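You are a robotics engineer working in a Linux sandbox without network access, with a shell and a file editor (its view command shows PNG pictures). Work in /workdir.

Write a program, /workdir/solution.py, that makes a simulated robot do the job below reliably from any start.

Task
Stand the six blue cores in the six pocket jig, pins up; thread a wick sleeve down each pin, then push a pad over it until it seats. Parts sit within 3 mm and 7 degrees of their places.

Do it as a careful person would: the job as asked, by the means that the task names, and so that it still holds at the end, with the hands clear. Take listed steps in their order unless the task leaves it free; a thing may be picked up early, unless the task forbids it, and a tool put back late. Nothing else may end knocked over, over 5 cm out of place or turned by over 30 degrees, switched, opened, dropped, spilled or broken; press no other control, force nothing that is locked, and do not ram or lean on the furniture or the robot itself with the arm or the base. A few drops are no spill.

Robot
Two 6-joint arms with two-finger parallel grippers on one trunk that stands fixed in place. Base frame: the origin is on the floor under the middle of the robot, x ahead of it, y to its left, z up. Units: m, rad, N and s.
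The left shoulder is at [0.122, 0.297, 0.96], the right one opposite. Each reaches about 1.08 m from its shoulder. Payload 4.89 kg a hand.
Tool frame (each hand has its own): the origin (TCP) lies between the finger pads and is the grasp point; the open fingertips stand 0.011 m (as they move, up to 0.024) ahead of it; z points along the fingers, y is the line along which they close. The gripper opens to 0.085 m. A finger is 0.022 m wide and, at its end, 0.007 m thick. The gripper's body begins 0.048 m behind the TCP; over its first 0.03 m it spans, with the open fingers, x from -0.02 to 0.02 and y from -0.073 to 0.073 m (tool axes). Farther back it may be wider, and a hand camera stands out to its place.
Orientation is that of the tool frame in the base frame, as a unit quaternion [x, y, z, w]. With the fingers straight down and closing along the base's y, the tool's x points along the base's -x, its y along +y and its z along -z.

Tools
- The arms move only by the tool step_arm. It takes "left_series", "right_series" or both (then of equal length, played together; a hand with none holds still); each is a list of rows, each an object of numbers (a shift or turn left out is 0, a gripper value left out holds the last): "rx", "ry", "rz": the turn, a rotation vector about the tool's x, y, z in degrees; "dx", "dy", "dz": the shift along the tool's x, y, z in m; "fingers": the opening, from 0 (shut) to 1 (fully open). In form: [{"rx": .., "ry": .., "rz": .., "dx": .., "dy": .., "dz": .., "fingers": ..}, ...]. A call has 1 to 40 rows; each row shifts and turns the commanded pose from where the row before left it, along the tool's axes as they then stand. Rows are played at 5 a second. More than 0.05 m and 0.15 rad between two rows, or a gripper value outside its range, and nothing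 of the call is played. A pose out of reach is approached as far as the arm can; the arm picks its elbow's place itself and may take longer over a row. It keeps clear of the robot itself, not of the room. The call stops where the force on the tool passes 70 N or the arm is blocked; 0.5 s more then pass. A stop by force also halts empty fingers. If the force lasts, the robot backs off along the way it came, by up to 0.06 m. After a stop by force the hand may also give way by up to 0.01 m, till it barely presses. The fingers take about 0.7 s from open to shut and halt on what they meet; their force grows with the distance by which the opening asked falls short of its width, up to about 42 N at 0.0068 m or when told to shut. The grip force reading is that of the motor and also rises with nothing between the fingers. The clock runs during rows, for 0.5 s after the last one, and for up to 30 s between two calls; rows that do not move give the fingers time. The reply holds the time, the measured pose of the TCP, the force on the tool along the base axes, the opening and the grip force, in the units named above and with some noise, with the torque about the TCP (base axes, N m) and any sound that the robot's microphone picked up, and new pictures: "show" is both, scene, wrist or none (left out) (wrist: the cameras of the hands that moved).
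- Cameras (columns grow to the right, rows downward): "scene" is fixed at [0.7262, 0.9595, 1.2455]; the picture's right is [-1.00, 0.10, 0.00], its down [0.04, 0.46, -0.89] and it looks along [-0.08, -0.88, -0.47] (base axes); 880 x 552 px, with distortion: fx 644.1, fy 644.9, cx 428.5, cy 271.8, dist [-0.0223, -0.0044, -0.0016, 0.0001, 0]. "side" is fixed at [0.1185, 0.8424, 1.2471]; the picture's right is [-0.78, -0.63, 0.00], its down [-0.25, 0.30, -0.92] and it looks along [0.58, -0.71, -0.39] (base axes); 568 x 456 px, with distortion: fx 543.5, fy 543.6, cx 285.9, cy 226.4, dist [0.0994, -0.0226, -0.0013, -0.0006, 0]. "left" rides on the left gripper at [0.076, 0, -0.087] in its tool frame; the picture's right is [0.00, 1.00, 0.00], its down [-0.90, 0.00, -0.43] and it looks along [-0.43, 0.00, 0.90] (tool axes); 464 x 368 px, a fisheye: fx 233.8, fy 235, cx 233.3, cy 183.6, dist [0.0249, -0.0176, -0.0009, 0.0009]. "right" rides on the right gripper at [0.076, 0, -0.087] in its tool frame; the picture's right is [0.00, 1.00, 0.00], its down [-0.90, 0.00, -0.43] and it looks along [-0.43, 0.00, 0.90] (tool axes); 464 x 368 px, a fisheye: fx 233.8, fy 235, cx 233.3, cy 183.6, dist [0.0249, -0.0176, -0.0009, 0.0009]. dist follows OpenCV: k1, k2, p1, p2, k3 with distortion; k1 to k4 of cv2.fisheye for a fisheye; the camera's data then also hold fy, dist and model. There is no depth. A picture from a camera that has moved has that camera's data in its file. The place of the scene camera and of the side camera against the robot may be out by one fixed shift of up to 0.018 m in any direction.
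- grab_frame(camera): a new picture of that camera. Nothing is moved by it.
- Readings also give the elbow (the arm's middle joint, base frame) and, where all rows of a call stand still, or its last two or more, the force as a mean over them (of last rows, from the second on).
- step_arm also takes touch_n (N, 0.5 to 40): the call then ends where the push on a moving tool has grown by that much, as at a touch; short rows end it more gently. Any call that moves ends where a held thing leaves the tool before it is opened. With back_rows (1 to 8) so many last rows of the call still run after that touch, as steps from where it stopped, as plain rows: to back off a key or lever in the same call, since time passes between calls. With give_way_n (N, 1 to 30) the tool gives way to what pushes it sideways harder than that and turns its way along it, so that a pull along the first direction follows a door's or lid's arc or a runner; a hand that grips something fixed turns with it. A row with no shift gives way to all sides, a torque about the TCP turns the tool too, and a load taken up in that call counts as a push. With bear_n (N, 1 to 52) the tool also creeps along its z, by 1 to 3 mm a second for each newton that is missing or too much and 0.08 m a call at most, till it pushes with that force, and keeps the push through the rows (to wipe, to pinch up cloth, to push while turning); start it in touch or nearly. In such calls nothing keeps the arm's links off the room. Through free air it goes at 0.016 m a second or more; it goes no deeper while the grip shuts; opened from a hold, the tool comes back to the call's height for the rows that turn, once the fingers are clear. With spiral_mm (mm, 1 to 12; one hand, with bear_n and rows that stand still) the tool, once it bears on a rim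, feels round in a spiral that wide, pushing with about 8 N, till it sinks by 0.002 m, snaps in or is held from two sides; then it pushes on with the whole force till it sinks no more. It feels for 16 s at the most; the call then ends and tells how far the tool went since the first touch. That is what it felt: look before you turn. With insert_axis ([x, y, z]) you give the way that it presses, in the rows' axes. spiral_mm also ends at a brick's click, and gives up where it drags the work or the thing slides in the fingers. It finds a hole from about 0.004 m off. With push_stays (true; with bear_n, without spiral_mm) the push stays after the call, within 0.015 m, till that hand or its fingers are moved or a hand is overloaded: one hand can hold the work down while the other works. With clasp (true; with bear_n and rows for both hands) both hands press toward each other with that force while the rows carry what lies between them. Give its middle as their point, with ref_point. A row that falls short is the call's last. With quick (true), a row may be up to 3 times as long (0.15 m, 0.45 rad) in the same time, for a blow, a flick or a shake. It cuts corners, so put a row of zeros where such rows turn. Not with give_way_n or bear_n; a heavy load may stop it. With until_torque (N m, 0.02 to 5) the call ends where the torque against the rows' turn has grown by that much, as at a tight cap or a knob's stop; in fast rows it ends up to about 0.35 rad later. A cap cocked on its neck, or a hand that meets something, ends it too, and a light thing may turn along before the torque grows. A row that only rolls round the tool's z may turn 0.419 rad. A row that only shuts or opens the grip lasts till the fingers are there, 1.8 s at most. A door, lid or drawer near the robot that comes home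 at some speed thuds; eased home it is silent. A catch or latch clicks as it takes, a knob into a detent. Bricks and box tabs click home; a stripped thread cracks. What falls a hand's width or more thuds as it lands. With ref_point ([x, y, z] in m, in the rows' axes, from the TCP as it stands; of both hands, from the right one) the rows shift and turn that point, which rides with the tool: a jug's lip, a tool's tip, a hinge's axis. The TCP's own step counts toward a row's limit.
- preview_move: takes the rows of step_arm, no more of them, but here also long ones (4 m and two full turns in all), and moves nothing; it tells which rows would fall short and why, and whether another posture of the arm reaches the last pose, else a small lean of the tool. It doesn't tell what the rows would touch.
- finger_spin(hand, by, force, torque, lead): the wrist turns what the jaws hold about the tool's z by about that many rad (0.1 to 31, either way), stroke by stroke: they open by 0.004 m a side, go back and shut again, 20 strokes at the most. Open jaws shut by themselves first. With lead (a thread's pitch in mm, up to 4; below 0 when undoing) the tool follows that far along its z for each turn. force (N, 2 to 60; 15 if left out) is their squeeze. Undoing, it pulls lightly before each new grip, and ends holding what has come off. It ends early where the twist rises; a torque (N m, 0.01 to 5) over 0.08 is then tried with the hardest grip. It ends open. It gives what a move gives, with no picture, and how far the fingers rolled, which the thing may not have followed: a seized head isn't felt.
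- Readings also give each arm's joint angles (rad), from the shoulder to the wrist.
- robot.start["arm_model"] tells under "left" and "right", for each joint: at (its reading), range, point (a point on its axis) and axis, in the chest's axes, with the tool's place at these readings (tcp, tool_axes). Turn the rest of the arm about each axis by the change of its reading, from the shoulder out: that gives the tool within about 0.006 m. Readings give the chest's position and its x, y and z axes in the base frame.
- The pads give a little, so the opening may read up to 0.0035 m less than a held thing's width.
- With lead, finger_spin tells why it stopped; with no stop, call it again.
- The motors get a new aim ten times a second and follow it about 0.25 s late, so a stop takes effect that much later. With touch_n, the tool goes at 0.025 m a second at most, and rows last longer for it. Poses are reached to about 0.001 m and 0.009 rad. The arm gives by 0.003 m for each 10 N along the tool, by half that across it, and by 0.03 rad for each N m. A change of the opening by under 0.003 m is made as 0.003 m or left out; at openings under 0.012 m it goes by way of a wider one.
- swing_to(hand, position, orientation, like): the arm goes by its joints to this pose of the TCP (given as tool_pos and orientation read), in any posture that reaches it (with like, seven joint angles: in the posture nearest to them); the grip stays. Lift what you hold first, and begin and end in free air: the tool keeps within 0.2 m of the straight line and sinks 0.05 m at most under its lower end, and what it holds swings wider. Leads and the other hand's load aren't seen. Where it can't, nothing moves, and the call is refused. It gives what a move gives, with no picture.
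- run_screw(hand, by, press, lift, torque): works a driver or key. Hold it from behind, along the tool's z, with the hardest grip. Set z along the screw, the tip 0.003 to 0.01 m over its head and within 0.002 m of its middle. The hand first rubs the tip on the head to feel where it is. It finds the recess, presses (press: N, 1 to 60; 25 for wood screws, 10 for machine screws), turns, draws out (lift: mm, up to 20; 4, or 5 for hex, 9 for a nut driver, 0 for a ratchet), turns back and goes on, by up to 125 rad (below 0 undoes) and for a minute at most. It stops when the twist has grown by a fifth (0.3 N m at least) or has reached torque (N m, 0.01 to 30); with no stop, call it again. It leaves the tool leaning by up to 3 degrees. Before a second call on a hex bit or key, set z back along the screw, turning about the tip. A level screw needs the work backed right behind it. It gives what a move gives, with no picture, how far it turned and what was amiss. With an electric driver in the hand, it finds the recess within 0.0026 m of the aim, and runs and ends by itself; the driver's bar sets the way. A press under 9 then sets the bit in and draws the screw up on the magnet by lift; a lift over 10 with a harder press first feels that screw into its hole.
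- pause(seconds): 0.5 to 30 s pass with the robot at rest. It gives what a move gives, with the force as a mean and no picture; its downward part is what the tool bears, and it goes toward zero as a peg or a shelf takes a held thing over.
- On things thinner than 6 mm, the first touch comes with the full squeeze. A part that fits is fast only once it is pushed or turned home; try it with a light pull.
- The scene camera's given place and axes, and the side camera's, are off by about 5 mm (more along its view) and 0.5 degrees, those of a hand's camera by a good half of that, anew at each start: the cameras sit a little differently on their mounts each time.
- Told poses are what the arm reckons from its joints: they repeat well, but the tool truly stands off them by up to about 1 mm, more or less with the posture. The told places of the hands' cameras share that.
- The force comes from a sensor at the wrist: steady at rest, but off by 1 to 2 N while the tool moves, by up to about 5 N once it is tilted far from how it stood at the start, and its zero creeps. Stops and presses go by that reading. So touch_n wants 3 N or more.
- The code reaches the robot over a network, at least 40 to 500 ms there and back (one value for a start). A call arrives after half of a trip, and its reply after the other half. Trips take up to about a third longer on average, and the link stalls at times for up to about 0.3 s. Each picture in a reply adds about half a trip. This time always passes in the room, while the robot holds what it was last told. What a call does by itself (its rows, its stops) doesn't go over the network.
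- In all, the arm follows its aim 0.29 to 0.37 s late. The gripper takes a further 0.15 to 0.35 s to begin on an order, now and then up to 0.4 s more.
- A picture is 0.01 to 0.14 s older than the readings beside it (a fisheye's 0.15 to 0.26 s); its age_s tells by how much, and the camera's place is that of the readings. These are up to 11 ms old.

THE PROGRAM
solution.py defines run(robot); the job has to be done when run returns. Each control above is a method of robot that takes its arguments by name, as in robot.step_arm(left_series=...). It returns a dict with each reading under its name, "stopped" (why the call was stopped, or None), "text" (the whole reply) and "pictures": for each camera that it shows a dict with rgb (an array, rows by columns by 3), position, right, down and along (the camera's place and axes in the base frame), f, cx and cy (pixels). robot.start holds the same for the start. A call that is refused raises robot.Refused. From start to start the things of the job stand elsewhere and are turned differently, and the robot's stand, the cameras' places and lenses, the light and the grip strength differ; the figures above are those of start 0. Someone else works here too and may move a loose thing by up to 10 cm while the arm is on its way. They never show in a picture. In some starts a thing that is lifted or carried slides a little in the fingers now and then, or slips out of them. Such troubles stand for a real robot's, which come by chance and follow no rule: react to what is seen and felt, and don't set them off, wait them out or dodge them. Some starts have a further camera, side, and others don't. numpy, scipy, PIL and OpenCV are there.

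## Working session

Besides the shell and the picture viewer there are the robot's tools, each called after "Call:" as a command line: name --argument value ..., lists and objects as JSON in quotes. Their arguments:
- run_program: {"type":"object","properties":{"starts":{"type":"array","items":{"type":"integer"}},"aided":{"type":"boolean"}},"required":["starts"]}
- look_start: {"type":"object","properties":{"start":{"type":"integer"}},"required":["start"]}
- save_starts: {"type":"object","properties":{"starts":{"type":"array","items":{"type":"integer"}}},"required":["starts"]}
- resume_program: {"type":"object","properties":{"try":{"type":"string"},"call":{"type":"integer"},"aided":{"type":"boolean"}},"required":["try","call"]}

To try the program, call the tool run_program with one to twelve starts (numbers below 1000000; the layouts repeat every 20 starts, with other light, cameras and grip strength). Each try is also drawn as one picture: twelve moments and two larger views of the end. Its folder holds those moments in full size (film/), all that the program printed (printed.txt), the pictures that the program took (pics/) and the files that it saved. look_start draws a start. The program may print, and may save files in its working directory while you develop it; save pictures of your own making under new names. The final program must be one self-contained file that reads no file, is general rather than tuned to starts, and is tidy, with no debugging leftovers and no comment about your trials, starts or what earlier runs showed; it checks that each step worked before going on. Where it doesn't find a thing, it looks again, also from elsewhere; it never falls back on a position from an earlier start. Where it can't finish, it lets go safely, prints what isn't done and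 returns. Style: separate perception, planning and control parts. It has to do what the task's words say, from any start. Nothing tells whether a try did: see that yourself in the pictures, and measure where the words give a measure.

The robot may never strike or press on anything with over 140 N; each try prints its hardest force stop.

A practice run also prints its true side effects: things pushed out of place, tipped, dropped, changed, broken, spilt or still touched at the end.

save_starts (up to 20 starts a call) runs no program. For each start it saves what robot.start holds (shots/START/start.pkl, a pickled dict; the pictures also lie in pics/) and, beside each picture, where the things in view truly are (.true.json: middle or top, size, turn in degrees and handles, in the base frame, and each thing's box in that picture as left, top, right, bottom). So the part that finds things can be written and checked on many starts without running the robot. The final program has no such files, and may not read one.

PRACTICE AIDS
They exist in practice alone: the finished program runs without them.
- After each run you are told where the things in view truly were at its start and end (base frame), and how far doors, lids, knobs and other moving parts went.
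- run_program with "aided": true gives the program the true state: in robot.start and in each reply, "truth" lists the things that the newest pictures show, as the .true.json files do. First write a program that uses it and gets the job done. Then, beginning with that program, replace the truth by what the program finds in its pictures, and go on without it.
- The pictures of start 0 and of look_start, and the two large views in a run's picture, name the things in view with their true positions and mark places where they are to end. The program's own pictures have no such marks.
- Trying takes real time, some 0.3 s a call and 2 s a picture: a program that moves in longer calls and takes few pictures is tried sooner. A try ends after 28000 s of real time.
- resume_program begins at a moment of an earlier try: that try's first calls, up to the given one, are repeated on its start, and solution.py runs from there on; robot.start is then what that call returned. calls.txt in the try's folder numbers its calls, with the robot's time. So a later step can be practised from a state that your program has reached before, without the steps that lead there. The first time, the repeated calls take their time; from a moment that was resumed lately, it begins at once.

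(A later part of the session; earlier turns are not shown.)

```bash
cd /workdir; cat src/34_plan.py
```

```text
class World:
    """What is known of the bench: the jig, the holders, the loose parts and what stands in the pockets."""

    def __init__(self):
        self.jig = None
        self.loose, self.holders = [], {}
        self.stacks = [[] for _ in range(POCKETS)]

    @property
    def bench(self):
        """The jig's frame, down on the bench."""
        return shifted(self.jig, -POCKET_HEIGHT * Z)

    def pocket(self, index):
        return self.jig @ make_pose(pocket_offsets()[index] * X)

    def placed(self, kind, index):
        return Part(kind, shifted(self.pocket(index), kind.seat * Z))

    def parts(self, kind):
        """The loose parts of one kind, the nearest to the jig first, so that none is carried over the others."""
        parts = (part for part in self.loose if part.kind is kind)
        return sorted(parts, key=lambda part: np.linalg.norm(part.middle - self.jig[:3, 3]))

    def wanted(self, kind):
        """How many parts of this kind are not in place yet."""
        return sum(len(stack) <= LAYERS.index(kind) for stack in self.stacks)

    def waiting(self, kind):
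        """The pockets in which a part of this kind comes next."""
        return [index for index, stack in enumerate(self.stacks) if len(stack) == LAYERS.index(kind)]

    def furniture(self):
        boxes = [((xs[0], ys[0], -0.1), (xs[1], ys[1], top)) for xs, ys, top in FURNITURE.values()]
        return [(self.bench, low, high) for low, high in (*boxes, DRAWER_HANDLES)]

    def seated(self):
        return [box for stack in self.stacks for part in stack for box in part.boxes]

    def fixtures(self):
        xs, ys = BENCH_TOP
        boxes = [(self.bench, (xs[0], ys[0], -0.1), (xs[1], ys[1], 0)), *self.furniture()]
        for part in [Part(POCKET, self.pocket(index)) for index in range(POCKETS)] + list(self.holders.values()):
            boxes += part.boxes
        return boxes

    def obstacles(self, without=(), filled=False):
        """All that the arms keep off but for some parts; 'filled' foresees a jig with everything in it."""
        stacks = [[self.placed(kind, index) for kind in LAYERS] for index in range(POCKETS)] if filled else self.stacks
        parts = [part for part in itertools.chain(self.loose, *stacks) if part not in without]
        return Obstacles([(np.eye(4), *TRUNK), *self.fixtures(), *(box for part in parts for box in part.boxes)])

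    def transit_obstacles(self):
        """What the arms keep off on their ways: all that is known, and the layer in which unseen parts may lie."""
        if self.jig is None:
            return Obstacles([(np.eye(4), *TRUNK), (np.eye(4), *UNSEEN_BENCH)])
        xs, ys = BENCH_TOP
        boxes = [(self.bench, (xs[0], ys[0], -0.1), (xs[1], ys[1], LOOSE_LAYER)), *self.fixtures(), *self.seated()]
        return Obstacles([(np.eye(4), *TRUNK), *boxes, *(box for part in self.loose for box in part.boxes)])

    def floor_under(self, point):
        """Height of what a thing lying there rests on."""
        tops = [self.bench[2, 3]]
        for frame, low, high in self.fixtures():
            local = apply(inverse(frame), point)
            if (local[:2] > low[:2]).all() and (local[:2] < high[:2]).all() and local[2] > low[2] - 10 * MM:
                tops.append(frame[2, 3] + high[2])
        return max(tops)


HOVER, RETREAT = 40 * MM, 45 * MM
RELEASE_OPENING = {CORE: 35 * MM, SLEEVE: 16 * MM, PAD: 35 * MM}
ENTRY_HEIGHT = {CORE: 14 * MM, SLEEVE: 74 * MM, PAD: 72 * MM}      # of a part's foot over the rim, before it goes down
SKEWS = np.radians(sorted(itertools.product((0, 10, -10), [0], (0, 10, -10, 20, -20)), key=np.linalg.norm))


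@dataclass
class Grasp:
    """A way to take a loose part: with which hand, where the tool stands in the part's frame, how wide it opens.

    In a tight place the tool may come askew, by a turn about its own axes; the closing jaws then square the part.
    It comes straight down, or along its fingers where something overhangs the part.
    """
    hand: str
    part: Part
    tool: np.ndarray
    width: float
    opening: float
    skew: tuple = (0.0, 0.0, 0.0)
    overhung: bool = False

    @property
    def pose(self):
        pivot = apply(inverse(self.tool), self.part.kind.length / 2 * Z)
        return self.part.pose @ self.tool @ make_pose(pivot, turn(self.skew)) @ make_pose(-pivot)

    @property
    def way_out(self):
        return -self.pose[:3, 2] if self.overhung else Z


@dataclass
class Transfer:
    """A grasp, the part's pose in the hand, and where it is let go: in a pocket, or on the bench if that is None."""
    grasp: Grasp
    held: np.ndarray
    goal: np.ndarray
    pocket: int = None


def slanted_tool(degrees, camera_high, width, height, depth=None):
    """The tool in a part's frame: it comes from the +y side, at that angle to the part's axis.

    The fingertips stand at that height (mm) on the axis, or with their corners that deep beyond it.
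    Once the part stands, the camera is over the tool's axis or under it.
    """
    sine, cosine = np.sin(np.radians(degrees)), np.cos(np.radians(degrees))
    tips = np.array([0, 0 if depth is None else 11 * abs(cosine) - depth, height]) * MM
    along = -cosine * Z - sine * Y
    across = (sine * Z - cosine * Y) * (1 if camera_high else -1)
    return make_pose(tips - fingertip(width) * along, np.column_stack([across, np.cross(along, across), along]))


def body_grip(part, degrees, camera_high):
    """A slanted tool that holds the part low, yet clear of what it lies on and of a core's flange."""
    sine, cosine = np.sin(np.radians(degrees)), np.cos(np.radians(degrees))
    if part.kind is CORE:
        height, depth = min(20, 36 - 11.55 * cosine / sine - 11 * sine), 5.5
    elif part.kind is PAD:
        height, depth = 15 - 9 * cosine, None if part.upright else 7.0
    else:
        height, depth = (11 + 8 * sine, None) if part.upright else (11 - 5 * cosine, 2.0)
    return slanted_tool(degrees, camera_high, part.kind.width, height, depth)


def upward_roll(pose):
    """The turn about a lying part's axis that would point its +y up."""
    return signed_angle(pose[:3, 1], Z, pose[:3, 2])


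def grip_frames(part):
    """Frames, in the part's own, that serve as well: +y up if it lies, +z up if it stands."""
    ends = [np.eye(4)]
    if part.kind is not CORE:
        ends.append(make_pose(part.kind.length * Z, turn(Y * np.pi)))
    if part.kind is SLEEVE:
        first = signed_angle(part.pose[:3, 1], -X if part.upright else Z, part.pose[:3, 2])
        rolls = np.radians((0, 20, -20, 45, -45, 90, -90) if part.upright else [0])
        frames = [make_pose(0, turn(Z * (first + roll))) @ end for roll in rolls for end in ends]
    else:
        frames = [side @ end for side in (np.eye(4), HALF_TURN) for end in ends]
    return [frame for frame in frames if (part.pose @ frame)[2, 2 if part.upright else 1] > 0]


def seating_grips(part, like_sample=False):
    """Grips from which a part can be put in its place, the best first: the frame gripped, and the tool in it.

    A pocket takes a core either way round; 'like_sample' asks for the way in which the sample stands.
    """
    leans = (45, 50, 40, 55, 35)
    if part.upright and part.kind is not CORE:
        leans = (0, 10, 20) if part.kind is SLEEVE else (30, 40, 20, 10)
    cameras = (False,) if part.upright and part.kind is SLEEVE else (False, True)
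    frames = [frame for frame in grip_frames(part) if frame[0, 0] > 0 or not like_sample]
    for lean, camera_high, frame in itertools.product(leans, cameras, frames):
        yield frame, body_grip(part, lean, camera_high)


def pin_grips(core):
    """Grips on a lying core's pin, which gives a hold however the core is rolled or hemmed in."""
    swings, heights, leans = (0, 20, -20), (59, 70), (90, 75, 105, 60, 120)
    for swing, height, lean, camera_high in itertools.product(swings, heights, leans, (False, True)):
        roll = make_pose(0, turn(Z * (upward_roll(core.pose) + np.radians(swing))))
        yield roll @ slanted_tool(lean, camera_high, PIN_WIDTH, height, 5), PIN_WIDTH


def pinch_grips(sleeve, jig):
    """Grips on a lying sleeve from any side, for where the fingers do not fit along it; their corners will do.

    The closing jaws turn it until they hold it by its sides or by its ends. Half way between, it would spring out.
    """
    stances = [(0, aside) for aside in (0, 5, -5, 8, -8)]
    stances += [(side * lean, side * 9.3) for lean in (0, 10, 20, 30, 40, 45) for side in (1, -1)]
    for along, (lean, aside), yaw in itertools.product((0, 5, -5, 8, -8), stances, range(0, 360, 15)):
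        axes = jig[:3, :3] @ tool_pose(0, yaw, lean)[:3, :3]
        sine = abs(axes[:, 1] @ sleeve.pose[:3, 2])
        if sine < 0.42 or (sine > 0.935 and along == 0):
            width = SLEEVE.length * sine + SLEEVE.width * np.sqrt(1 - sine ** 2)
            point = sleeve.middle + along * MM * sleeve.pose[:3, 2]
            tool = make_pose(point + axes @ [aside * MM, 0, 2 * MM - fingertip(width)], axes)
            yield inverse(sleeve.pose) @ tool, width


def shifting_grips(part, jig):
    """Grips that only serve to lay a part elsewhere, the steepest first: the tool in its frame, and the width."""
    crosswise = make_pose(PAD.length / 2 * Z, turn(Y * np.pi / 2)) @ make_pose(-PAD.length / 2 * Z)
    ways = [(np.eye(4), part.kind.width)]
    if part.kind is PAD and not part.upright:
        ways.append((crosswise, PAD.length))
    leans = (90, 80, 100, 70, 110, 60, 120, 50, 130, 42, 138)
    if part.upright:
        leans = (35, 45) if part.kind is CORE else (0, 15, 30)
    rises, asides = {CORE: ((0, 2), [0]), SLEEVE: ([0], [0]), PAD: ((0, 2.5, 5), (0, 5, -5))}[part.kind]
    frame, (up, along) = grip_frames(part)[0], (Z, 0 * Y) if part.upright else (Y, Z)
    for rise, aside, lean, (way, width), camera_high in itertools.product(rises, asides, leans, ways, (False, True)):
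        yield frame @ way @ shifted(body_grip(part, lean, camera_high), (rise * up + aside * along) * MM), width
    if part.kind is not PAD and not part.upright:
        yield from pin_grips(part) if part.kind is CORE else pinch_grips(part, jig)


def layings(part, spot, upright):
    """Ways to set a part down on a spot, each as it is let go and as it then settles.

    One that lies rolled over need only be turned back half way: it then falls flat by itself.
    """
    kind, frame = part.kind, grip_frames(part)[0]
    pitch, roll = (0, 0) if upright else (FLAT_ATTITUDES[kind][0][0], -upward_roll(part.pose @ frame))
    for yaw, left in itertools.product((-90, -60, -120, -30, -150, 90, 60, 120, 30, 150, 0, 180),
                                       (0, 0.55 * roll) if abs(roll) > 0.3 else [0]):
        flat = turn(Z * np.radians(yaw)) @ turn(X * np.radians(pitch))
        yield [Part(kind, resting_pose(kind, rotation, kind.length / 2 * Z, spot, spot[2]) @ inverse(frame))
               for rotation in (flat @ turn(Z * left), flat)]


def release_height(kind, tool):
    """Height of a part's foot over the pocket's rim at which a tool, standing so in its frame, lets go."""
    if kind is not CORE:
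        return kind.seat + 3.2 * MM
    lowest_corner = apply(tool, fingertip(kind.width) * Z)[2] - FINGER_WIDTH / 2 * abs(tool[2, 0])
    return -min(7 * MM, lowest_corner - 2.5 * MM)


class Planner:
    """Chooses hands, grips and poses that the arms can reach without touching anything."""

    # The gap at each open finger and the least room round the hand, from ample to tight.
    MARGINS = np.array([(5, 1.8), (3.5, 1.2), (2.5, 0.4)]) * MM

    def __init__(self, world, kinematics):
        self.world, self.kinematics = world, kinematics
        self.failed, self.blocked, self.bodies = [], [], {}

    def body(self, hand, opening):
        key = hand, round(opening / MM)
        if key not in self.bodies:
            self.bodies[key] = Body(self.kinematics[hand], opening)
        return self.bodies[key]

    def hands_for(self, point):
        """The hands, that on the point's side first."""
        return HANDS if point[1] > 0.02 else HANDS[::-1]

    def has_failed(self, pose):
        gaps = (pose_gap(pose, other) for other in self.failed)
        return any(distance < 8 * MM and angle < 0.06 for distance, angle in gaps)

    def can_grasp(self, grasp, obstacles, room):
        poses = [shifted(grasp.pose, height * grasp.way_out) for height in (0, HOVER, 0.3 * HOVER)]
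        return self.body(grasp.hand, grasp.opening).passes(poses, obstacles, room) and not self.has_failed(grasp.pose)

    def seat_for(self, hand, kind, tool, pockets, obstacles):
        """A pocket and the pose in it for a frame held with the tool standing so in it; None if there is none."""
        body, height = self.body(hand, RELEASE_OPENING[kind]), release_height(kind, tool)
        yaws = (0, 20, -20, 45, -45) if kind is SLEEVE else (0,)
        for yaw, index in itertools.product(yaws, pockets):
            goal = self.world.pocket(index) @ make_pose(height * Z, turn(Z * np.radians(yaw)))
            pose = goal @ tool
            poses = [pose, shifted(pose, (ENTRY_HEIGHT[kind] - height) * Z), shifted(pose, -RETREAT * pose[:3, 2])]
            if body.passes(poses, obstacles, 0.5 * MM) and not self.has_failed(pose):
                return index, goal
        return None

    def seating(self, part, pockets, obstacles, like_sample=False):
        """A transfer that puts the part in its place, in the farthest of the pockets that will do; or None."""
        pockets = sorted(pockets, key=lambda index: -np.linalg.norm(self.world.pocket(index)[:3, 3] - part.middle))
        grips, seats = seating_grips(part, like_sample), {}
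        options = list(itertools.product(self.MARGINS, self.hands_for(part.middle), grips))
        # A pad creeps in its light hold, which only a camera over it sees; the others show best from under the tool.
        options.sort(key=lambda option: (option[-1][1][2, 0] > 0) != (part.kind is PAD))
        for (gap, room), hand, (frame, tool) in options:
            grasp = Grasp(hand, part, frame @ tool, part.kind.width, part.kind.width + 2 * gap)
            key = hand, tool.tobytes()
            if seats.get(key, True) and self.can_grasp(grasp, obstacles, room):
                seats[key] = self.seat_for(hand, part.kind, tool, pockets, obstacles)
                if seats[key]:
                    index, goal = seats[key]
                    side = inverse(frame) if part.kind is CORE else np.eye(4)
                    return Transfer(grasp, inverse(tool) @ side, goal @ side, index)
        return None

    def room_on_bench(self, points, obstacles):
        """How far each point is from the nearest thing that stands on the bench."""
        standing = obstacles.middles[:, 2] + obstacles.halves[:, 2] > self.world.bench[2, 3] + MM
        return obstacles.distances(points, standing).min(axis=0)

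    def lies_free(self, part, obstacles):
        outline = np.vstack([box_points(box.low, box.high, 0.008) for box in part.kind.bulk])
        return self.room_on_bench(apply(part.pose, outline), obstacles).min() > 8 * MM

    def free_spots(self, near, obstacles):
        """Places on the bench before the jig with room all round; first those near by and far from the edge."""
        spots = grid(np.array([-0.05, 0.11, 0]), X, Y, 0.4, 0.06, 0.02).reshape(-1, 3)
        to_edge, spots = BENCH_TOP[1][1] - spots[:, 1], apply(self.world.bench, spots)
        room, chosen = self.room_on_bench(spots + 5 * MM * Z, obstacles), []
        merit = 4 * np.minimum(room, 0.07) + 4 * np.minimum(to_edge, 0.08) - np.linalg.norm(spots - near, axis=1)
        for index in np.argsort(-merit):
            apart = all(np.linalg.norm(spots[index] - spot) > 0.05 for spot in chosen + self.blocked)
            if apart and room[index] > 0.035:
                chosen.append(spots[index])
        return chosen

    def shifting(self, part, pockets, like_sample=False):
        """A transfer that lays the part where, and turned so that, it can be seated in one of the pockets; or None.

        A core that is to face like the sample is stood up, so that a hand can take it from its other side.
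        """
        kind, obstacles, others = part.kind, self.world.obstacles(), self.world.obstacles([part])
        later = self.world.obstacles([part], filled=kind is PAD)
        if like_sample:
            grips = [(frame @ tool, kind.width) for frame, tool in seating_grips(part)]
        else:
            grips = list(shifting_grips(part, self.world.jig))
        ways = [(skew, False) for skew in (SKEWS if kind is PAD else SKEWS[:1])] + [(SKEWS[0], True)]
        for (skew, overhung), (gap, room) in itertools.product(ways, self.MARGINS):
            spread = 2 * gap + np.tan(np.abs(skew)) @ [FINGER_WIDTH / 2, 0, FINGER_WIDTH]
            grasps = [Grasp(hand, part, tool, width, width + spread, skew, overhung)
                      for hand in self.hands_for(part.middle) for tool, width in grips]
            grasps = [grasp for grasp in grasps if self.can_grasp(grasp, obstacles, room)]
            for spot in self.free_spots(part.middle, others) if grasps else ():
                for laid, settled in layings(part, spot, part.upright or like_sample):
                    if not self.lies_free(settled, others):
                        continue
                    there = dict(part=laid, skew=SKEWS[0], overhung=False)
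                    fitting = (grasp for grasp in grasps if self.can_grasp(replace(grasp, **there), others, room))
                    grasp = next(fitting, None)
                    if grasp and self.seating(settled, pockets, later, like_sample):
                        return Transfer(grasp, inverse(grasp.tool), laid.pose)
        return None

    def next_transfer(self, kind):
        """The next move for parts of this kind: one into its place if any allows it, else one to a better spot."""
        parts, pockets, obstacles = self.world.parts(kind), self.world.waiting(kind), self.world.obstacles()
        for like_sample in (True, False) if kind is CORE else (False,):
            transfers = itertools.chain((self.seating(part, pockets, obstacles, like_sample) for part in parts),
                                        (self.shifting(part, pockets, like_sample) for part in parts))
            transfer = next(filter(None, transfers), None)
            if transfer:
                return transfer
        return None

    def hemmed_in(self, pad):
        """Whether a pad lies so that no hand could take it to its place once the jig is filled."""
        return self.seating(pad, range(POCKETS), self.world.obstacles(self.world.parts(PAD), filled=True)) is None

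    def over_pocket(self, index, height, opening, yaw_sets, hands):
        """A hand and its poses for one of the sets of yaws, with the fingertips round a pin at that height."""
        pocket, obstacles = self.world.pocket(index), self.world.obstacles(sum(self.world.stacks, []))
        facing = pocket[:3, :3] @ turn(-Z * np.pi / 2)
        for tilt, hand, yaws in itertools.product((0, -8, -16), hands, yaw_sets):
            turns = [facing @ turn(Y * np.radians(tilt)) @ tool_pose(0, yaw)[:3, :3] for yaw in yaws]
            poses = [make_pose(apply(pocket, height * Z) - fingertip(opening) * axes[:, 2], axes) for axes in turns]
            ends = [shifted(pose, rise * Z) for pose in poses for rise in (-10 * MM, HOVER)]
            if self.body(hand, opening).passes(ends, obstacles, MM):
                return hand, poses
        return None

    def viewpoints(self, hand, opening, poses):
        """Those of the poses that the hand can take with room to spare."""
        body, obstacles = self.body(hand, opening), self.world.transit_obstacles()
        return (pose for pose in poses if body.clearance(pose, obstacles, 0.012) >= 0.012)
```

```bash
cd /workdir; grep -n "SETBACK\|inspect sleeve\|held" runs/036_start522/trace.txt | tail -30; ls runs/036_start522/pics | tail -12; cat src/32_world.py; cat src/05_parts.py
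```

```text
252:1863.0 #249 SETBACK the fingers did not get a good hold of a sleeve
254:1874.3 #252   inspect sleeve True 3 0.61 T:[-0.1  0.2  0.1] yaw -112/68 tilt 90/90 [0.61 0.61 1.15 0.44]
258:1889.6 #257 SETBACK the fingers did not get a good hold of a sleeve
260:1899.8 #260   inspect sleeve True 3 0.59 T:[-0.4  0.   0.1] yaw -81/99 tilt 90/90 [0.59 0.59 1.54 0.72]
264:1913.6 #265   held [ 0.21  0.13 -3.99  0.  ] [-0.16 -0.   -0.11] 5.6 T:[-3.9  8.5 -0.5] yaw 65/99 tilt 90/90
267:1934.4 #271   inspect sleeve True 3 0.6 T:[0.1 0.1 0.1] yaw 65/64 tilt 90/90 [0.6  0.6  1.09 0.15]
271:1950.1 #276   held [ 0.16  0.21 -4.18  0.  ] [-2.05  0.03 -1.65] 5.6 T:[ -4.5 -10.   -2.8] yaw -51/64 tilt 88/90
274:1969.0 #282   inspect sleeve True 3 0.55 T:[0.2 0.1 0.1] yaw -57/123 tilt 90/90 [0.55 0.55 2.06 0.32]
278:1983.5 #287 SETBACK the fingers did not get a good hold of a sleeve
280:1996.0 #290   inspect sleeve True 3 0.37 T:[ 2.6  1.4 -1.2] yaw -74/105 tilt 90/100 [ 0.31  0.37 10.91  1.32]
284:2010.2 #295 SETBACK the fingers did not get a good hold of a sleeve
286:2023.2 #298   inspect sleeve True 3 0.61 T:[-0.7  0.1  0.1] yaw 96/96 tilt 90/90 [0.61 0.61 3.59 0.76]
289:2051.2 #304   held [0.57 0.6  0.9  0.  ] [ 0.2  -0.    0.12] 5.6 T:[-3.2  0.4  0. ] yaw -65/90 tilt 6/0
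296:2068.5 #310 SETBACK the sleeve is missing from pocket 1
328:2134.9 #325   inspect sleeve True 3 0.39 T:[-0.7  0.8 -0. ] yaw -66/-0 tilt 0/0 [0.4  0.4  3.55 0.08]
329:2134.9 #325 SETBACK no sleeve is within reach
360:2187.3 #337   inspect sleeve True 3 0.43 T:[-0.6  0.8 -0. ] yaw -66/-0 tilt 0/0 [ 0.41  0.41  2.97 -0.08]
361:2187.3 #337 SETBACK no sleeve is within reach
394:2235.8 #349   inspect sleeve True 3 0.41 T:[-0.6  1.  -0. ] yaw -66/-0 tilt 0/0 [0.4  0.4  1.92 0.09]
395:2235.8 #349 SETBACK no sleeve is within reach
427:2288.8 #361   inspect sleeve True 3 0.42 T:[-0.6  0.8 -0. ] yaw -66/-0 tilt 0/0 [ 0.4   0.4   2.46 -0.09]
428:2288.8 #361 SETBACK no sleeve is within reach
459:2341.0 #373   inspect sleeve True 3 0.42 T:[-0.9  0.8 -0. ] yaw -66/-0 tilt 0/0 [ 0.41  0.41  1.4  -0.12]
460:2341.0 #373 SETBACK no sleeve is within reach
492:2390.4 #385   inspect sleeve True 3 0.41 T:[-0.6  0.7 -0. ] yaw -66/-0 tilt 0/0 [0.38 0.38 2.84 0.15]
493:2390.4 #385 SETBACK no sleeve is within reach
526:2444.1 #397   inspect sleeve True 3 0.43 T:[-0.7  0.7 -0. ] yaw -66/0 tilt 0/0 [ 0.41  0.41  2.49 -0.02]
527:2444.1 #397 SETBACK no sleeve is within reach
558:2495.9 #409   inspect sleeve True 3 0.43 T:[-0.5  0.8 -0. ] yaw -66/-0 tilt 0/0 [ 0.4   0.4   2.41 -0.01]
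559:2495.9 #409 SETBACK no sleeve is within reach
742_left.json
742_left.png
743_left.json
743_left.png
744_left.json
744_left.png
746_right.json
746_right.png
747_right.json
747_right.png
748_right.json
748_right.png

class Obstacles:
    """A set of boxes, each given as a frame with its low and high corner in that frame."""

    def __init__(self, boxes):
        self.axes = np.array([frame[:3, :3] for frame, _, _ in boxes])
        self.middles = np.array([apply(frame, np.add(low, high) / 2) for frame, low, high in boxes])
        self.halves = np.array([np.subtract(high, low) / 2 for _, low, high in boxes])

    def distances(self, points, which=slice(None)):
        """Signed distances, one row a box and one column a point."""
        beyond = np.abs((points - self.middles[which, None]) @ self.axes[which]) - self.halves[which, None]
        return np.linalg.norm(np.maximum(beyond, 0), axis=-1) + np.minimum(beyond.max(axis=-1), 0)


class Body:
    """One arm with its gripper at an opening, and the part that it carries."""

    STEPS = [0.003, 0.004, 0.007, 0.009, 0.012] * 2 + [0.012, 0.016, 0.008, 0.008]
    MARGINS = [0.0, 0.0, 0.002, 0.003, 0.004] * 2 + [0.002, 0.007, 0.005, 0.005]
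    LINK_RADII = np.array([0.06] * 6 + [0.066] * 3 + [0.055] * 2)

    def __init__(self, kinematics, opening, load=None, reserve=1.0):
        self.kinematics, self.reserve = kinematics, reserve
        self.clouds = [box_points(*box, step) for box, step in zip(hand_boxes(opening), self.STEPS)]
        if load is not None:
            self.clouds += [apply(load.pose, box_points(box.low, box.high, 0.005)) for box in load.kind.bulk]
        self.margins = np.pad(self.MARGINS, (0, len(self.clouds) - len(self.MARGINS)))
        self.middles = np.array([cloud.mean(axis=0) for cloud in self.clouds])
        self.radii = np.array([np.linalg.norm(cloud - cloud.mean(axis=0), axis=1).max() for cloud in self.clouds])

    def clearance(self, pose, obstacles, enough=0.03):
        """The least room left at this pose, up to 'enough'; -1 where the pose is out of reach."""
        joints = self.kinematics.reach(pose, self.reserve)
        if joints is None:
            return -1.0
        _, elbow, *wrist = self.kinematics.skeleton(joints)
        links = np.vstack([np.linspace(elbow, wrist[0], 7)[:-1], wrist, np.add(wrist[:-1], wrist[1:]) / 2])
        room = min(enough, (obstacles.distances(links) - self.LINK_RADII).min())
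        bounds = obstacles.distances(apply(pose, self.middles)) - self.radii - self.margins
        for index in np.argsort(bounds.min(axis=0)):
            near = np.flatnonzero(bounds[:, index] < room)
            if len(near) == 0:
                break
            room = min(room, obstacles.distances(apply(pose, self.clouds[index]), near).min() - self.margins[index])
        return room

    def passes(self, poses, obstacles, room):
        return all(self.clearance(pose, obstacles, room) >= room for pose in poses)


def pose_gap(first, last):
    """Distance and angle between two poses."""
    angle = np.linalg.norm(turn_vector(first[:3, :3].T @ last[:3, :3]))
    return np.linalg.norm(last[:3, 3] - first[:3, 3]), angle


def straight(first, last, step, turn_step=0.14):
    """Poses from the first (left out) to the last by the shortest shift and turn."""
    distance, angle = pose_gap(first, last)
    count = max(1, int(np.ceil(max(distance / step, angle / turn_step))))
    swing = turn_vector(first[:3, :3].T @ last[:3, :3])
    return [make_pose(first[:3, 3] + share * (last - first)[:3, 3], first[:3, :3] @ turn(share * swing))
            for share in np.arange(1, count + 1) / count]


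def sweep(kinematics, first, last):
    """Poses, one a row, that take the tool across free air with all joints turning evenly."""
    ends, count = [kinematics.solve(pose) for pose in (first, last)], 2
    while True:
        poses = [kinematics.forward(joints) for joints in np.linspace(*ends, count + 1)]
        excess = (np.array([pose_gap(a, b) for a, b in zip(poses, poses[1:])]) / [0.042, 0.135]).max()
        if excess <= 1:
            return poses[1:-1] + [last]
        count = max(count + 1, int(np.ceil(count * excess)))


def exits(body, pose, obstacles):
    """Poses that a straight move up, and perhaps towards the shoulder, reaches without less room; with their cost."""
    room = np.clip(body.clearance(pose, obstacles) - MM, -0.02, 0.01)
    inward = unit((body.kinematics.points[0] - pose[:3, 3]) * [1, 1, 0])
    found = []
    for rise, pull in itertools.product((0.0, 0.02, 0.045, 0.075, 0.11, 0.15, 0.2), (0.0, 0.05, 0.12)):
        end = shifted(pose, rise * Z + pull * inward)
        if body.passes(straight(pose, end, 0.012)[::-1], obstacles, room):
            found.append((rise + 1.5 * pull, end, body.clearance(end, obstacles)))
    return found


def plan_path(body, start, goal, obstacles):
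    """A low and clear way from start to goal, one pose a row: up, across and down. None if there is none."""
    pairs = sorted(itertools.product(exits(body, start, obstacles), exits(body, goal, obstacles)),
                   key=lambda pair: pair[0][0] + pair[1][0])
    for room, ((up, first, first_room), (down, last, last_room)) in itertools.product((0.011, 0.005), pairs):
        if min(first_room, last_room) < room:
            continue
        across = sweep(body.kinematics, first, last)
        halves = [make_pose((a + b)[:3, 3] / 2, a[:3, :3]) for a, b in zip([first] + across, across)]
        if body.passes(across, obstacles, room) and body.passes(halves, obstacles, room / 2):
            before = straight(start, first, 0.025) + [first] * 2 if up else []
            after = [last] * 2 + straight(last, goal, 0.025) if down else []
            return before + across + after
    return None


def look_poses(mount, target, distances, angles, lead):
    """Tool poses (yaw and tilt in degrees) that show the target by the slope 'lead' over the picture's middle."""
    line = unit(mount.nominal[:3, 2] - lead * mount.nominal[:3, 1])
    for distance, (yaw, tilt) in itertools.product(distances, angles):
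        pose = tool_pose(0, yaw, tilt)
        yield shifted(pose, target - apply(pose, mount.nominal[:3, 3] + distance * line))

# --------------------------------------------------------------------------------------
# Parts and fixtures. A part's frame has its origin at the foot, x along its width and
# z along its pin or bore. The jig's frame lies amid the pockets' rims, with x along the
# row and y towards the robot. The sample's core has the same axes as the jig.
# --------------------------------------------------------------------------------------

class Prism:
    """A convex solid along z, given in mm: a rectangle with corners rounded to this radius."""

    def __init__(self, width, thickness, low, high, radius=0.0, x=0.0, y=0.0):
        self.rounded = radius > 0
        self.low = np.array([x - width / 2, y - thickness / 2, low]) * MM
        self.high = np.array([x + width / 2, y + thickness / 2, high]) * MM
        count = 24 if self.rounded else 4
        angles = (np.arange(count) + 0.5) * 2 * np.pi / count
        circle = np.column_stack([np.cos(angles), np.sin(angles), np.zeros(count)])
        inner = np.sign(circle) * [width / 2 - radius, thickness / 2 - radius, 0]
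        self.corners = (inner + radius * circle + [x, y, 0]) * MM
        self.sides = np.roll(self.corners, -1, axis=0) - self.corners
        self.normals = np.vstack([unit(np.cross(self.sides, Z)), -Z, Z])
        self.levels = np.append((self.normals[:-2] * self.corners).sum(axis=1), [-low * MM, high * MM])

    def edges(self, eye):
        """Start and run of each edge that shows from the eye, the silhouette included."""
        facing = self.normals @ eye > self.levels
        front, starts, runs = facing[:-2], [], []
        for cap, level in zip(facing[-2:], (self.low[2], self.high[2])):
            if cap or self.high[2] > self.low[2]:
                starts.append(self.corners[front | cap] + level * Z)
                runs.append(self.sides[front | cap])
        upright = (front != np.roll(front, 1)) | (front & (not self.rounded))
        starts.append(self.corners[upright] + self.low[2] * Z)
        runs.append(np.tile((self.high - self.low) * Z, (upright.sum(), 1)))
        return np.vstack(starts), np.vstack(runs)

    def shifted(self, shift):
        other = copy.copy(self)
        other.low, other.high = self.low + shift, self.high + shift
        other.corners, other.levels = self.corners + shift * (X + Y), self.levels + self.normals @ shift
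        return other

    @property
    def vertices(self):
        return np.vstack([self.corners + level * Z for level in (self.low[2], self.high[2])])

    def hides(self, points, eye):
        rates = (eye - points) @ self.normals.T + 1e-12
        crossings = (self.levels - 0.2 * MM - points @ self.normals.T) / rates
        enter = np.where(rates < 0, crossings, 0).max(axis=1)
        return enter < np.where(rates > 0, crossings, 1).min(axis=1)


@dataclass(frozen=True, eq=False)
class Kind:
    """A kind of thing: the solids that a camera sees, and the boxes that the hand keeps off."""
    name: str
    looks: tuple
    bulk: tuple
    width: float = 0.0     # between the jaws
    seat: float = 0.0      # height of its foot over the pocket's rim when it is in place

    @property
    def length(self):
        return self.bulk[-1].high[2]


CELL, FLANGE = Prism(21.6, 12.2, 2.4, 21.4, x=1.9), Prism(31.6, 18, 37.6, 40, 8)
PIN, PIN_WIDTH = Prism(2.4, 2.4, 46, 80.2, 1.2), 2.4 * MM
CORE = Kind("core", (CELL, Prism(24.2, 13.4, 21.4, 37.6, 3.4, x=0.8), FLANGE, Prism(3.8, 3.8, 40, 46, 1.9), PIN),
            (Prism(28, 13, 0, 37), Prism(32, 18, 37, 40), Prism(2.4, 2.4, 40, 80)), 28 * MM, -20 * MM)
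SLEEVE = Kind("sleeve", (Prism(5.8, 5.8, 0, 22, 2.9), Prism(3.4, 3.4, 22, 22, 1.7)),
              (Prism(6, 6, 0, 22),), 6 * MM, 26 * MM)
PAD = Kind("pad", (Prism(31.5, 17.6, 0, 30, 7.9), Prism(6.4, 6.4, 0, 0, 3.2), Prism(6.4, 6.4, 30, 30, 3.2)),
           (Prism(32, 18, 0, 30),), 32 * MM, 20 * MM)
LAYERS = (CORE, SLEEVE, PAD)
SQUEEZED_PAD = (Prism(30, 17.6, 0, 30, 7.7), *PAD.looks[1:])
LIT_PAD_TOP = (Prism(32.7, 18.8, 30, 30, 8.5),)       # a bright face shows a little larger than it is
RACKED_SLEEVE = (Prism(5.8, 5.8, 7, 22, 2.9), SLEEVE.looks[1])
RACK_HOLES = [np.array([(index - 2.5) * 34, 0, 5]) * MM for index in range(6)]
RACK = Kind("rack", (Prism(204, 40, 12, 12),), (Prism(204, 40, 0, 12),))
TRAY = Kind("tray", (Prism(202.5, 182, 12, 12, 10),),
            (Prism(205, 185, 0, 4), *(Prism(205, 4, 0, 14, y=y) for y in (-90.5, 90.5)),
             *(Prism(4, 185, 0, 14, x=x) for x in (-100.5, 100.5))))
POCKET = Kind("pocket", (Prism(41.5, 28, 0, 0), Prism(32, 18, 0, 0)), (Prism(41.5, 28, -26, 0),))

# The grey strip on the camera's side of an open finger, and its middle in the tool frame, less half the opening.
FINGER_STRIP, FINGER_STRIP_AT = Prism(5.2, 34.3, 0, 0), np.array([10.96, 4.25, -9.37]) * MM

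# In the base frame: the robot's trunk, and what is assumed of the bench until the jig is found.
TRUNK = ((-0.15, -0.40, 0.0), (0.13, 0.40, 1.05))
UNSEEN_BENCH = ((0.40, -1.0, 0.0), (1.5, 1.0, 0.86))
BENCH_GUESS = 0.76
WORKSPACE = ((0.40, -0.55), (1.15, 0.68))

POCKETS, POCKET_PITCH, POCKET_HEIGHT = 6, 48 * MM, 26 * MM
POCKET_BLOCK = np.array([41.5, 28.0]) * MM
POCKET_HOLE = np.array([28.0, 14.0]) * MM

# What stands on the bench, as ranges along the jig's x and y, and the height over the bench.
BENCH_TOP = ((-1.5, 0.44), (-1.0, 0.21))
SURVEYED = ((-0.66, 0.46), (-0.24, 0.235))
LOOSE_LAYER = 0.024
FURNITURE = {
    "jig plate": ((-0.163, 0.163), (-0.03, 0.03), 0.006),
    "drawer cabinet": ((-0.05, 0.37), (-0.50, -0.208), 0.22),
    "reject bin": ((-0.24, -0.08), (-0.28, -0.064), 0.09),
    "control box": ((-0.63, -0.268), (-0.30, -0.048), 0.078),
    "emergency stop": ((-0.57, -0.50), (-0.13, -0.06), 0.105),
    "knobs and display": ((-0.63, -0.268), (-0.30, -0.15), 0.17),
    "sample stand": ((-0.297, -0.231), (-0.026, 0.016), 0.028),
    "sample": ((-0.281, -0.247), (-0.015, 0.005), 0.083),
    "sample's pin": ((-0.267, -0.261), (-0.008, -0.002), 0.093),
    "next station": ((-1.5, -0.65), (-0.30, -0.04), 0.13),
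}
DRAWER_HANDLES = ((-0.02, -0.21, 0.038), (0.34, -0.192, 0.19))      # low and high corner; they overhang the bench


@dataclass(eq=False)
class Part:
    kind: Kind
    pose: np.ndarray
    inspected: bool = False

    @property
    def middle(self):
        return apply(self.pose, Z * self.kind.length / 2)

    @property
    def upright(self):
        return abs(self.pose[2, 2]) > 0.7

    @property
    def boxes(self):
        return [(self.pose, box.low, box.high) for box in self.kind.bulk]

    def distance(self, point):
        local = apply(inverse(self.pose), point)
        return min(np.linalg.norm(local - np.clip(local, box.low, box.high)) for box in self.kind.bulk)
```

View /workdir/runs/036_start522/film.png

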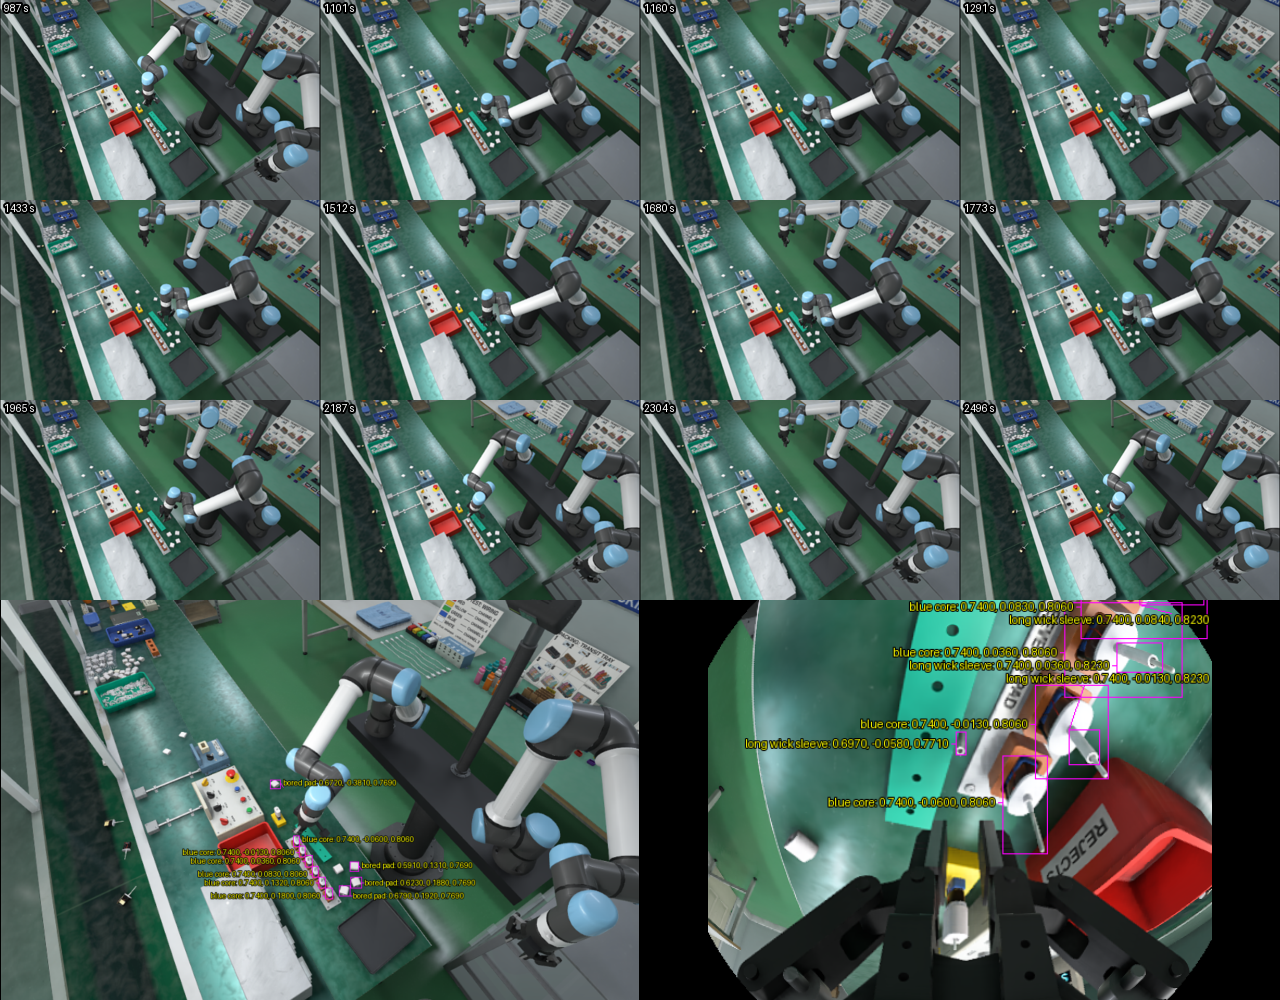

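```bash
cd /workdir; sed -n 284,330p runs/036_start522/trace.txt; cat src/70_job.py
```

```text
2010.2 #295 SETBACK the fingers did not get a good hold of a sleeve
2010.2 #295 RESULT False
2023.2 #298   inspect sleeve True 3 0.61 T:[-0.7  0.1  0.1] yaw 96/96 tilt 90/90 [0.61 0.61 3.59 0.76]
2023.2 #298 transfer sleeve right 0 [-90.47 119.35   2.88] tool z [ 0.7   0.07 -0.71] x [0.7  0.07 0.71] 6.0 11.0 [0. 0. 0.] False
2040.8 #301   down [0.07 0.11 0.34]
2051.2 #304   held [0.57 0.6  0.9  0.  ] [ 0.2  -0.    0.12] 5.6 T:[-3.2  0.4  0. ] yaw -65/90 tilt 6/0
2051.2 #304   jig 0.51 [ 0.75 -0.42 -0.09]
2051.2 #304   pin 0.59 [ 0.76 -0.21 -0.09]
2056.1 #305   insert [-0.24  0.34  0.28] [0.5, -1.3, -0.1] 5.6
2061.2 #308   seated sleeve 0 0.1 [0. 0. 0.] T:[-0.  47.7 -0. ] yaw -108/90 tilt 0/0
2064.0 #309   seated sleeve 0 0.11 [0. 0. 0.] T:[-0.  47.7 -0. ] yaw -108/90 tilt 0/0
2068.5 #310   seated sleeve 0 0.14 [0. 0. 0.] T:[-0.  47.7 -0. ] yaw -108/90 tilt 0/0
2068.5 #310 SETBACK the sleeve is missing from pocket 1
2108.8 #321 holder rack 82.82 0.72
2108.8 #321 holder tray 35.73 0.44
2108.8 #321   racked 0.29 False
2108.8 #321   racked 0.21 False
2108.8 #321   racked 0.3 False
2108.8 #321   racked 0.28 False
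2108.8 #321   racked 0.32 False
2108.8 #321   racked 0.31 False
2108.8 #321   spot pad [ 572.93 -229.64  774.05] [0.73 0.73 0.96 0.99]
2108.8 #321   spot pad [651.11 107.82 774.05] [0.69 0.69 1.76 1.73]
2108.8 #321   spot pad [ 671.85 -381.19  774.05] [ 0.67  0.67  2.64 -0.23]
2108.8 #321   spot pad [591.12 130.35 774.05] [0.7  0.7  1.25 1.84]
2108.8 #321   spot pad [679.65 191.8  774.05] [0.65 0.65 2.81 1.49]
2108.8 #321   spot pad [624.15 185.83 774.05] [0.68 0.68 1.2  1.35]
2108.8 #321   spot pad [ 672.54 -382.    768.78] [ 0.67  0.67  2.64 -0.23]
2108.8 #321   spot pad [ 572.44 -229.75  768.78] [0.73 0.73 1.05 1.03]
2108.8 #321   spot pad [591.72 130.75 768.78] [0.7  0.7  1.05 1.85]
2108.8 #321   spot pad [652.28 109.92 768.78] [0.69 0.69 1.79 1.72]
2108.8 #321   spot pad [623.62 187.74 768.78] [0.68 0.68 1.33 1.35]
2108.8 #321   spot pad [679.83 191.2  768.78] [0.65 0.65 2.85 1.48]
2108.8 #321   spot sleeve [697.52 -58.71 774.05] [0.56 0.56 1.69 0.08]
2108.8 #321   spot sleeve [735.   -96.22 774.05] [ 0.    0.    5.06 -3.93]
2108.8 #321   spot sleeve [733.66 214.28 774.05] [ 0.    0.    0.46 -1.21]
2108.8 #321   spot sleeve [699.02 -57.21 764.05] [0.55 0.55 1.85 0.08]
2108.8 #321 stock pad [-288.77  167.43    8.73]
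2108.8 #321 stock pad [ 71.2  149.07   8.73]
2108.8 #321 stock pad [50.6  88.6   8.73]
2108.8 #321 stock pad [128.   117.14   8.73]
2108.8 #321 stock pad [-441.27   67.36    8.73]
2108.8 #321 stock pad [131.98  60.59   8.73]
2108.8 #321 stock sleeve [-118.16   42.44   11.  ]
2134.9 #325   inspect sleeve True 3 0.39 T:[-0.7  0.8 -0. ] yaw -66/-0 tilt 0/0 [0.4  0.4  3.55 0.08]
2134.9 #325 SETBACK no sleeve is within reach
2163.8 #333 holder rack 70.96 0.72


# ======================================================================================
# The job
# ======================================================================================

class Job:
    """Cores, then sleeves, then pads; a step that fails is followed by a fresh look and another try."""

    PATIENCE = 18      # steps in a row that may pass without another part in place

    def __init__(self, robot):
        self.world = World()
        self.mover = Mover(robot, self.world)
        self.planner = Planner(self.world, {hand: arm.kinematics for hand, arm in self.mover.arms.items()})
        self.scout = Scout(self.world, self.planner, self.mover)
        self.handler = Handler(self.world, self.planner, self.mover, self.scout)
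        self.surprise = None

    def attempt(self, step, *arguments):
        """Run a step and return whether it worked."""
        try:
            step(*arguments)
        except Trouble as trouble:
            print(f"Setback: {trouble}.")
            trace("SETBACK", trouble)
            if isinstance(trouble, Surprise):
                self.surprise = trouble
            return False
        return True

    def catch_up(self):
        """Look the bench over again if a step has met with a surprise."""
        surprise, self.surprise = self.surprise, None
        if surprise:
            self.scout.survey(surprise.spot)

    def inspect(self, part, hand=None):
        hands = sorted(self.planner.hands_for(part.middle), key=lambda other: other != hand)
        if not self.scout.inspect(part, hands):
            raise Surprise(f"a {part.kind.name} is not where it was seen", part.middle)

    def free_pads(self):
        """Lay pads that the filled jig would hem in on open bench, while it is still empty."""
        self.catch_up()
        for pad in filter(self.planner.hemmed_in, self.world.parts(PAD)):
            if not pad.inspected:
                self.inspect(pad)
            transfer = self.planner.hemmed_in(pad) and self.planner.shifting(pad, range(POCKETS))
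            if transfer:
                self.handler.transfer(transfer)

    def advance(self, kind):
        """Take the next step towards another part of this kind in its place."""
        self.catch_up()
        transfer = self.planner.next_transfer(kind)
        doubtful = [part for part in self.world.parts(kind) if not part.inspected]
        if transfer and transfer.grasp.part.inspected:
            self.handler.transfer(transfer)
        elif transfer:
            self.inspect(transfer.grasp.part, transfer.grasp.hand)
        elif doubtful:
            self.inspect(doubtful[0])
        else:
            self.planner.failed.clear()
            raise Surprise(f"no {kind.name} is within reach")

    def fill(self, kind):
        idle = 0
        while self.world.waiting(kind) and idle < self.PATIENCE:
            wanted = self.world.wanted(kind)
            self.attempt(self.advance, kind)
            idle = 0 if self.world.wanted(kind) < wanted else idle + 1

    def review(self):
        """Look at every finished pocket once more, and put right what is not."""
        for index, stack in enumerate(self.world.stacks):
            if len(stack) == len(LAYERS):
                self.attempt(self.handler.settle, PAD, index, stack[-1].inspected)

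    def undone(self):
        """What is not done, in words."""
        for number, stack in enumerate(self.world.stacks, 1):
            lacking = [kind.name for kind in LAYERS[len(stack):]]
            if lacking:
                yield f"pocket {number} has no {', no '.join(lacking)}"
            elif not stack[-1].inspected:
                yield f"the pad in pocket {number} is not seated"

    def run(self):
        if any(self.attempt(self.scout.orient) for _ in range(3)):
            any(self.attempt(self.free_pads) for _ in range(4))
            for _ in range(2):
                for kind in LAYERS:
                    self.fill(kind)
                self.review()
                if not any(self.undone()):
                    break
        for hand in self.mover.hands:
            self.attempt(self.mover.park, hand)
        undone = "; ".join(self.undone())
        print(f"Not done: {undone}." if undone else "All six cores stand in the jig, each with its sleeve and pad.")


def run(robot):
    Job(robot).run()
```

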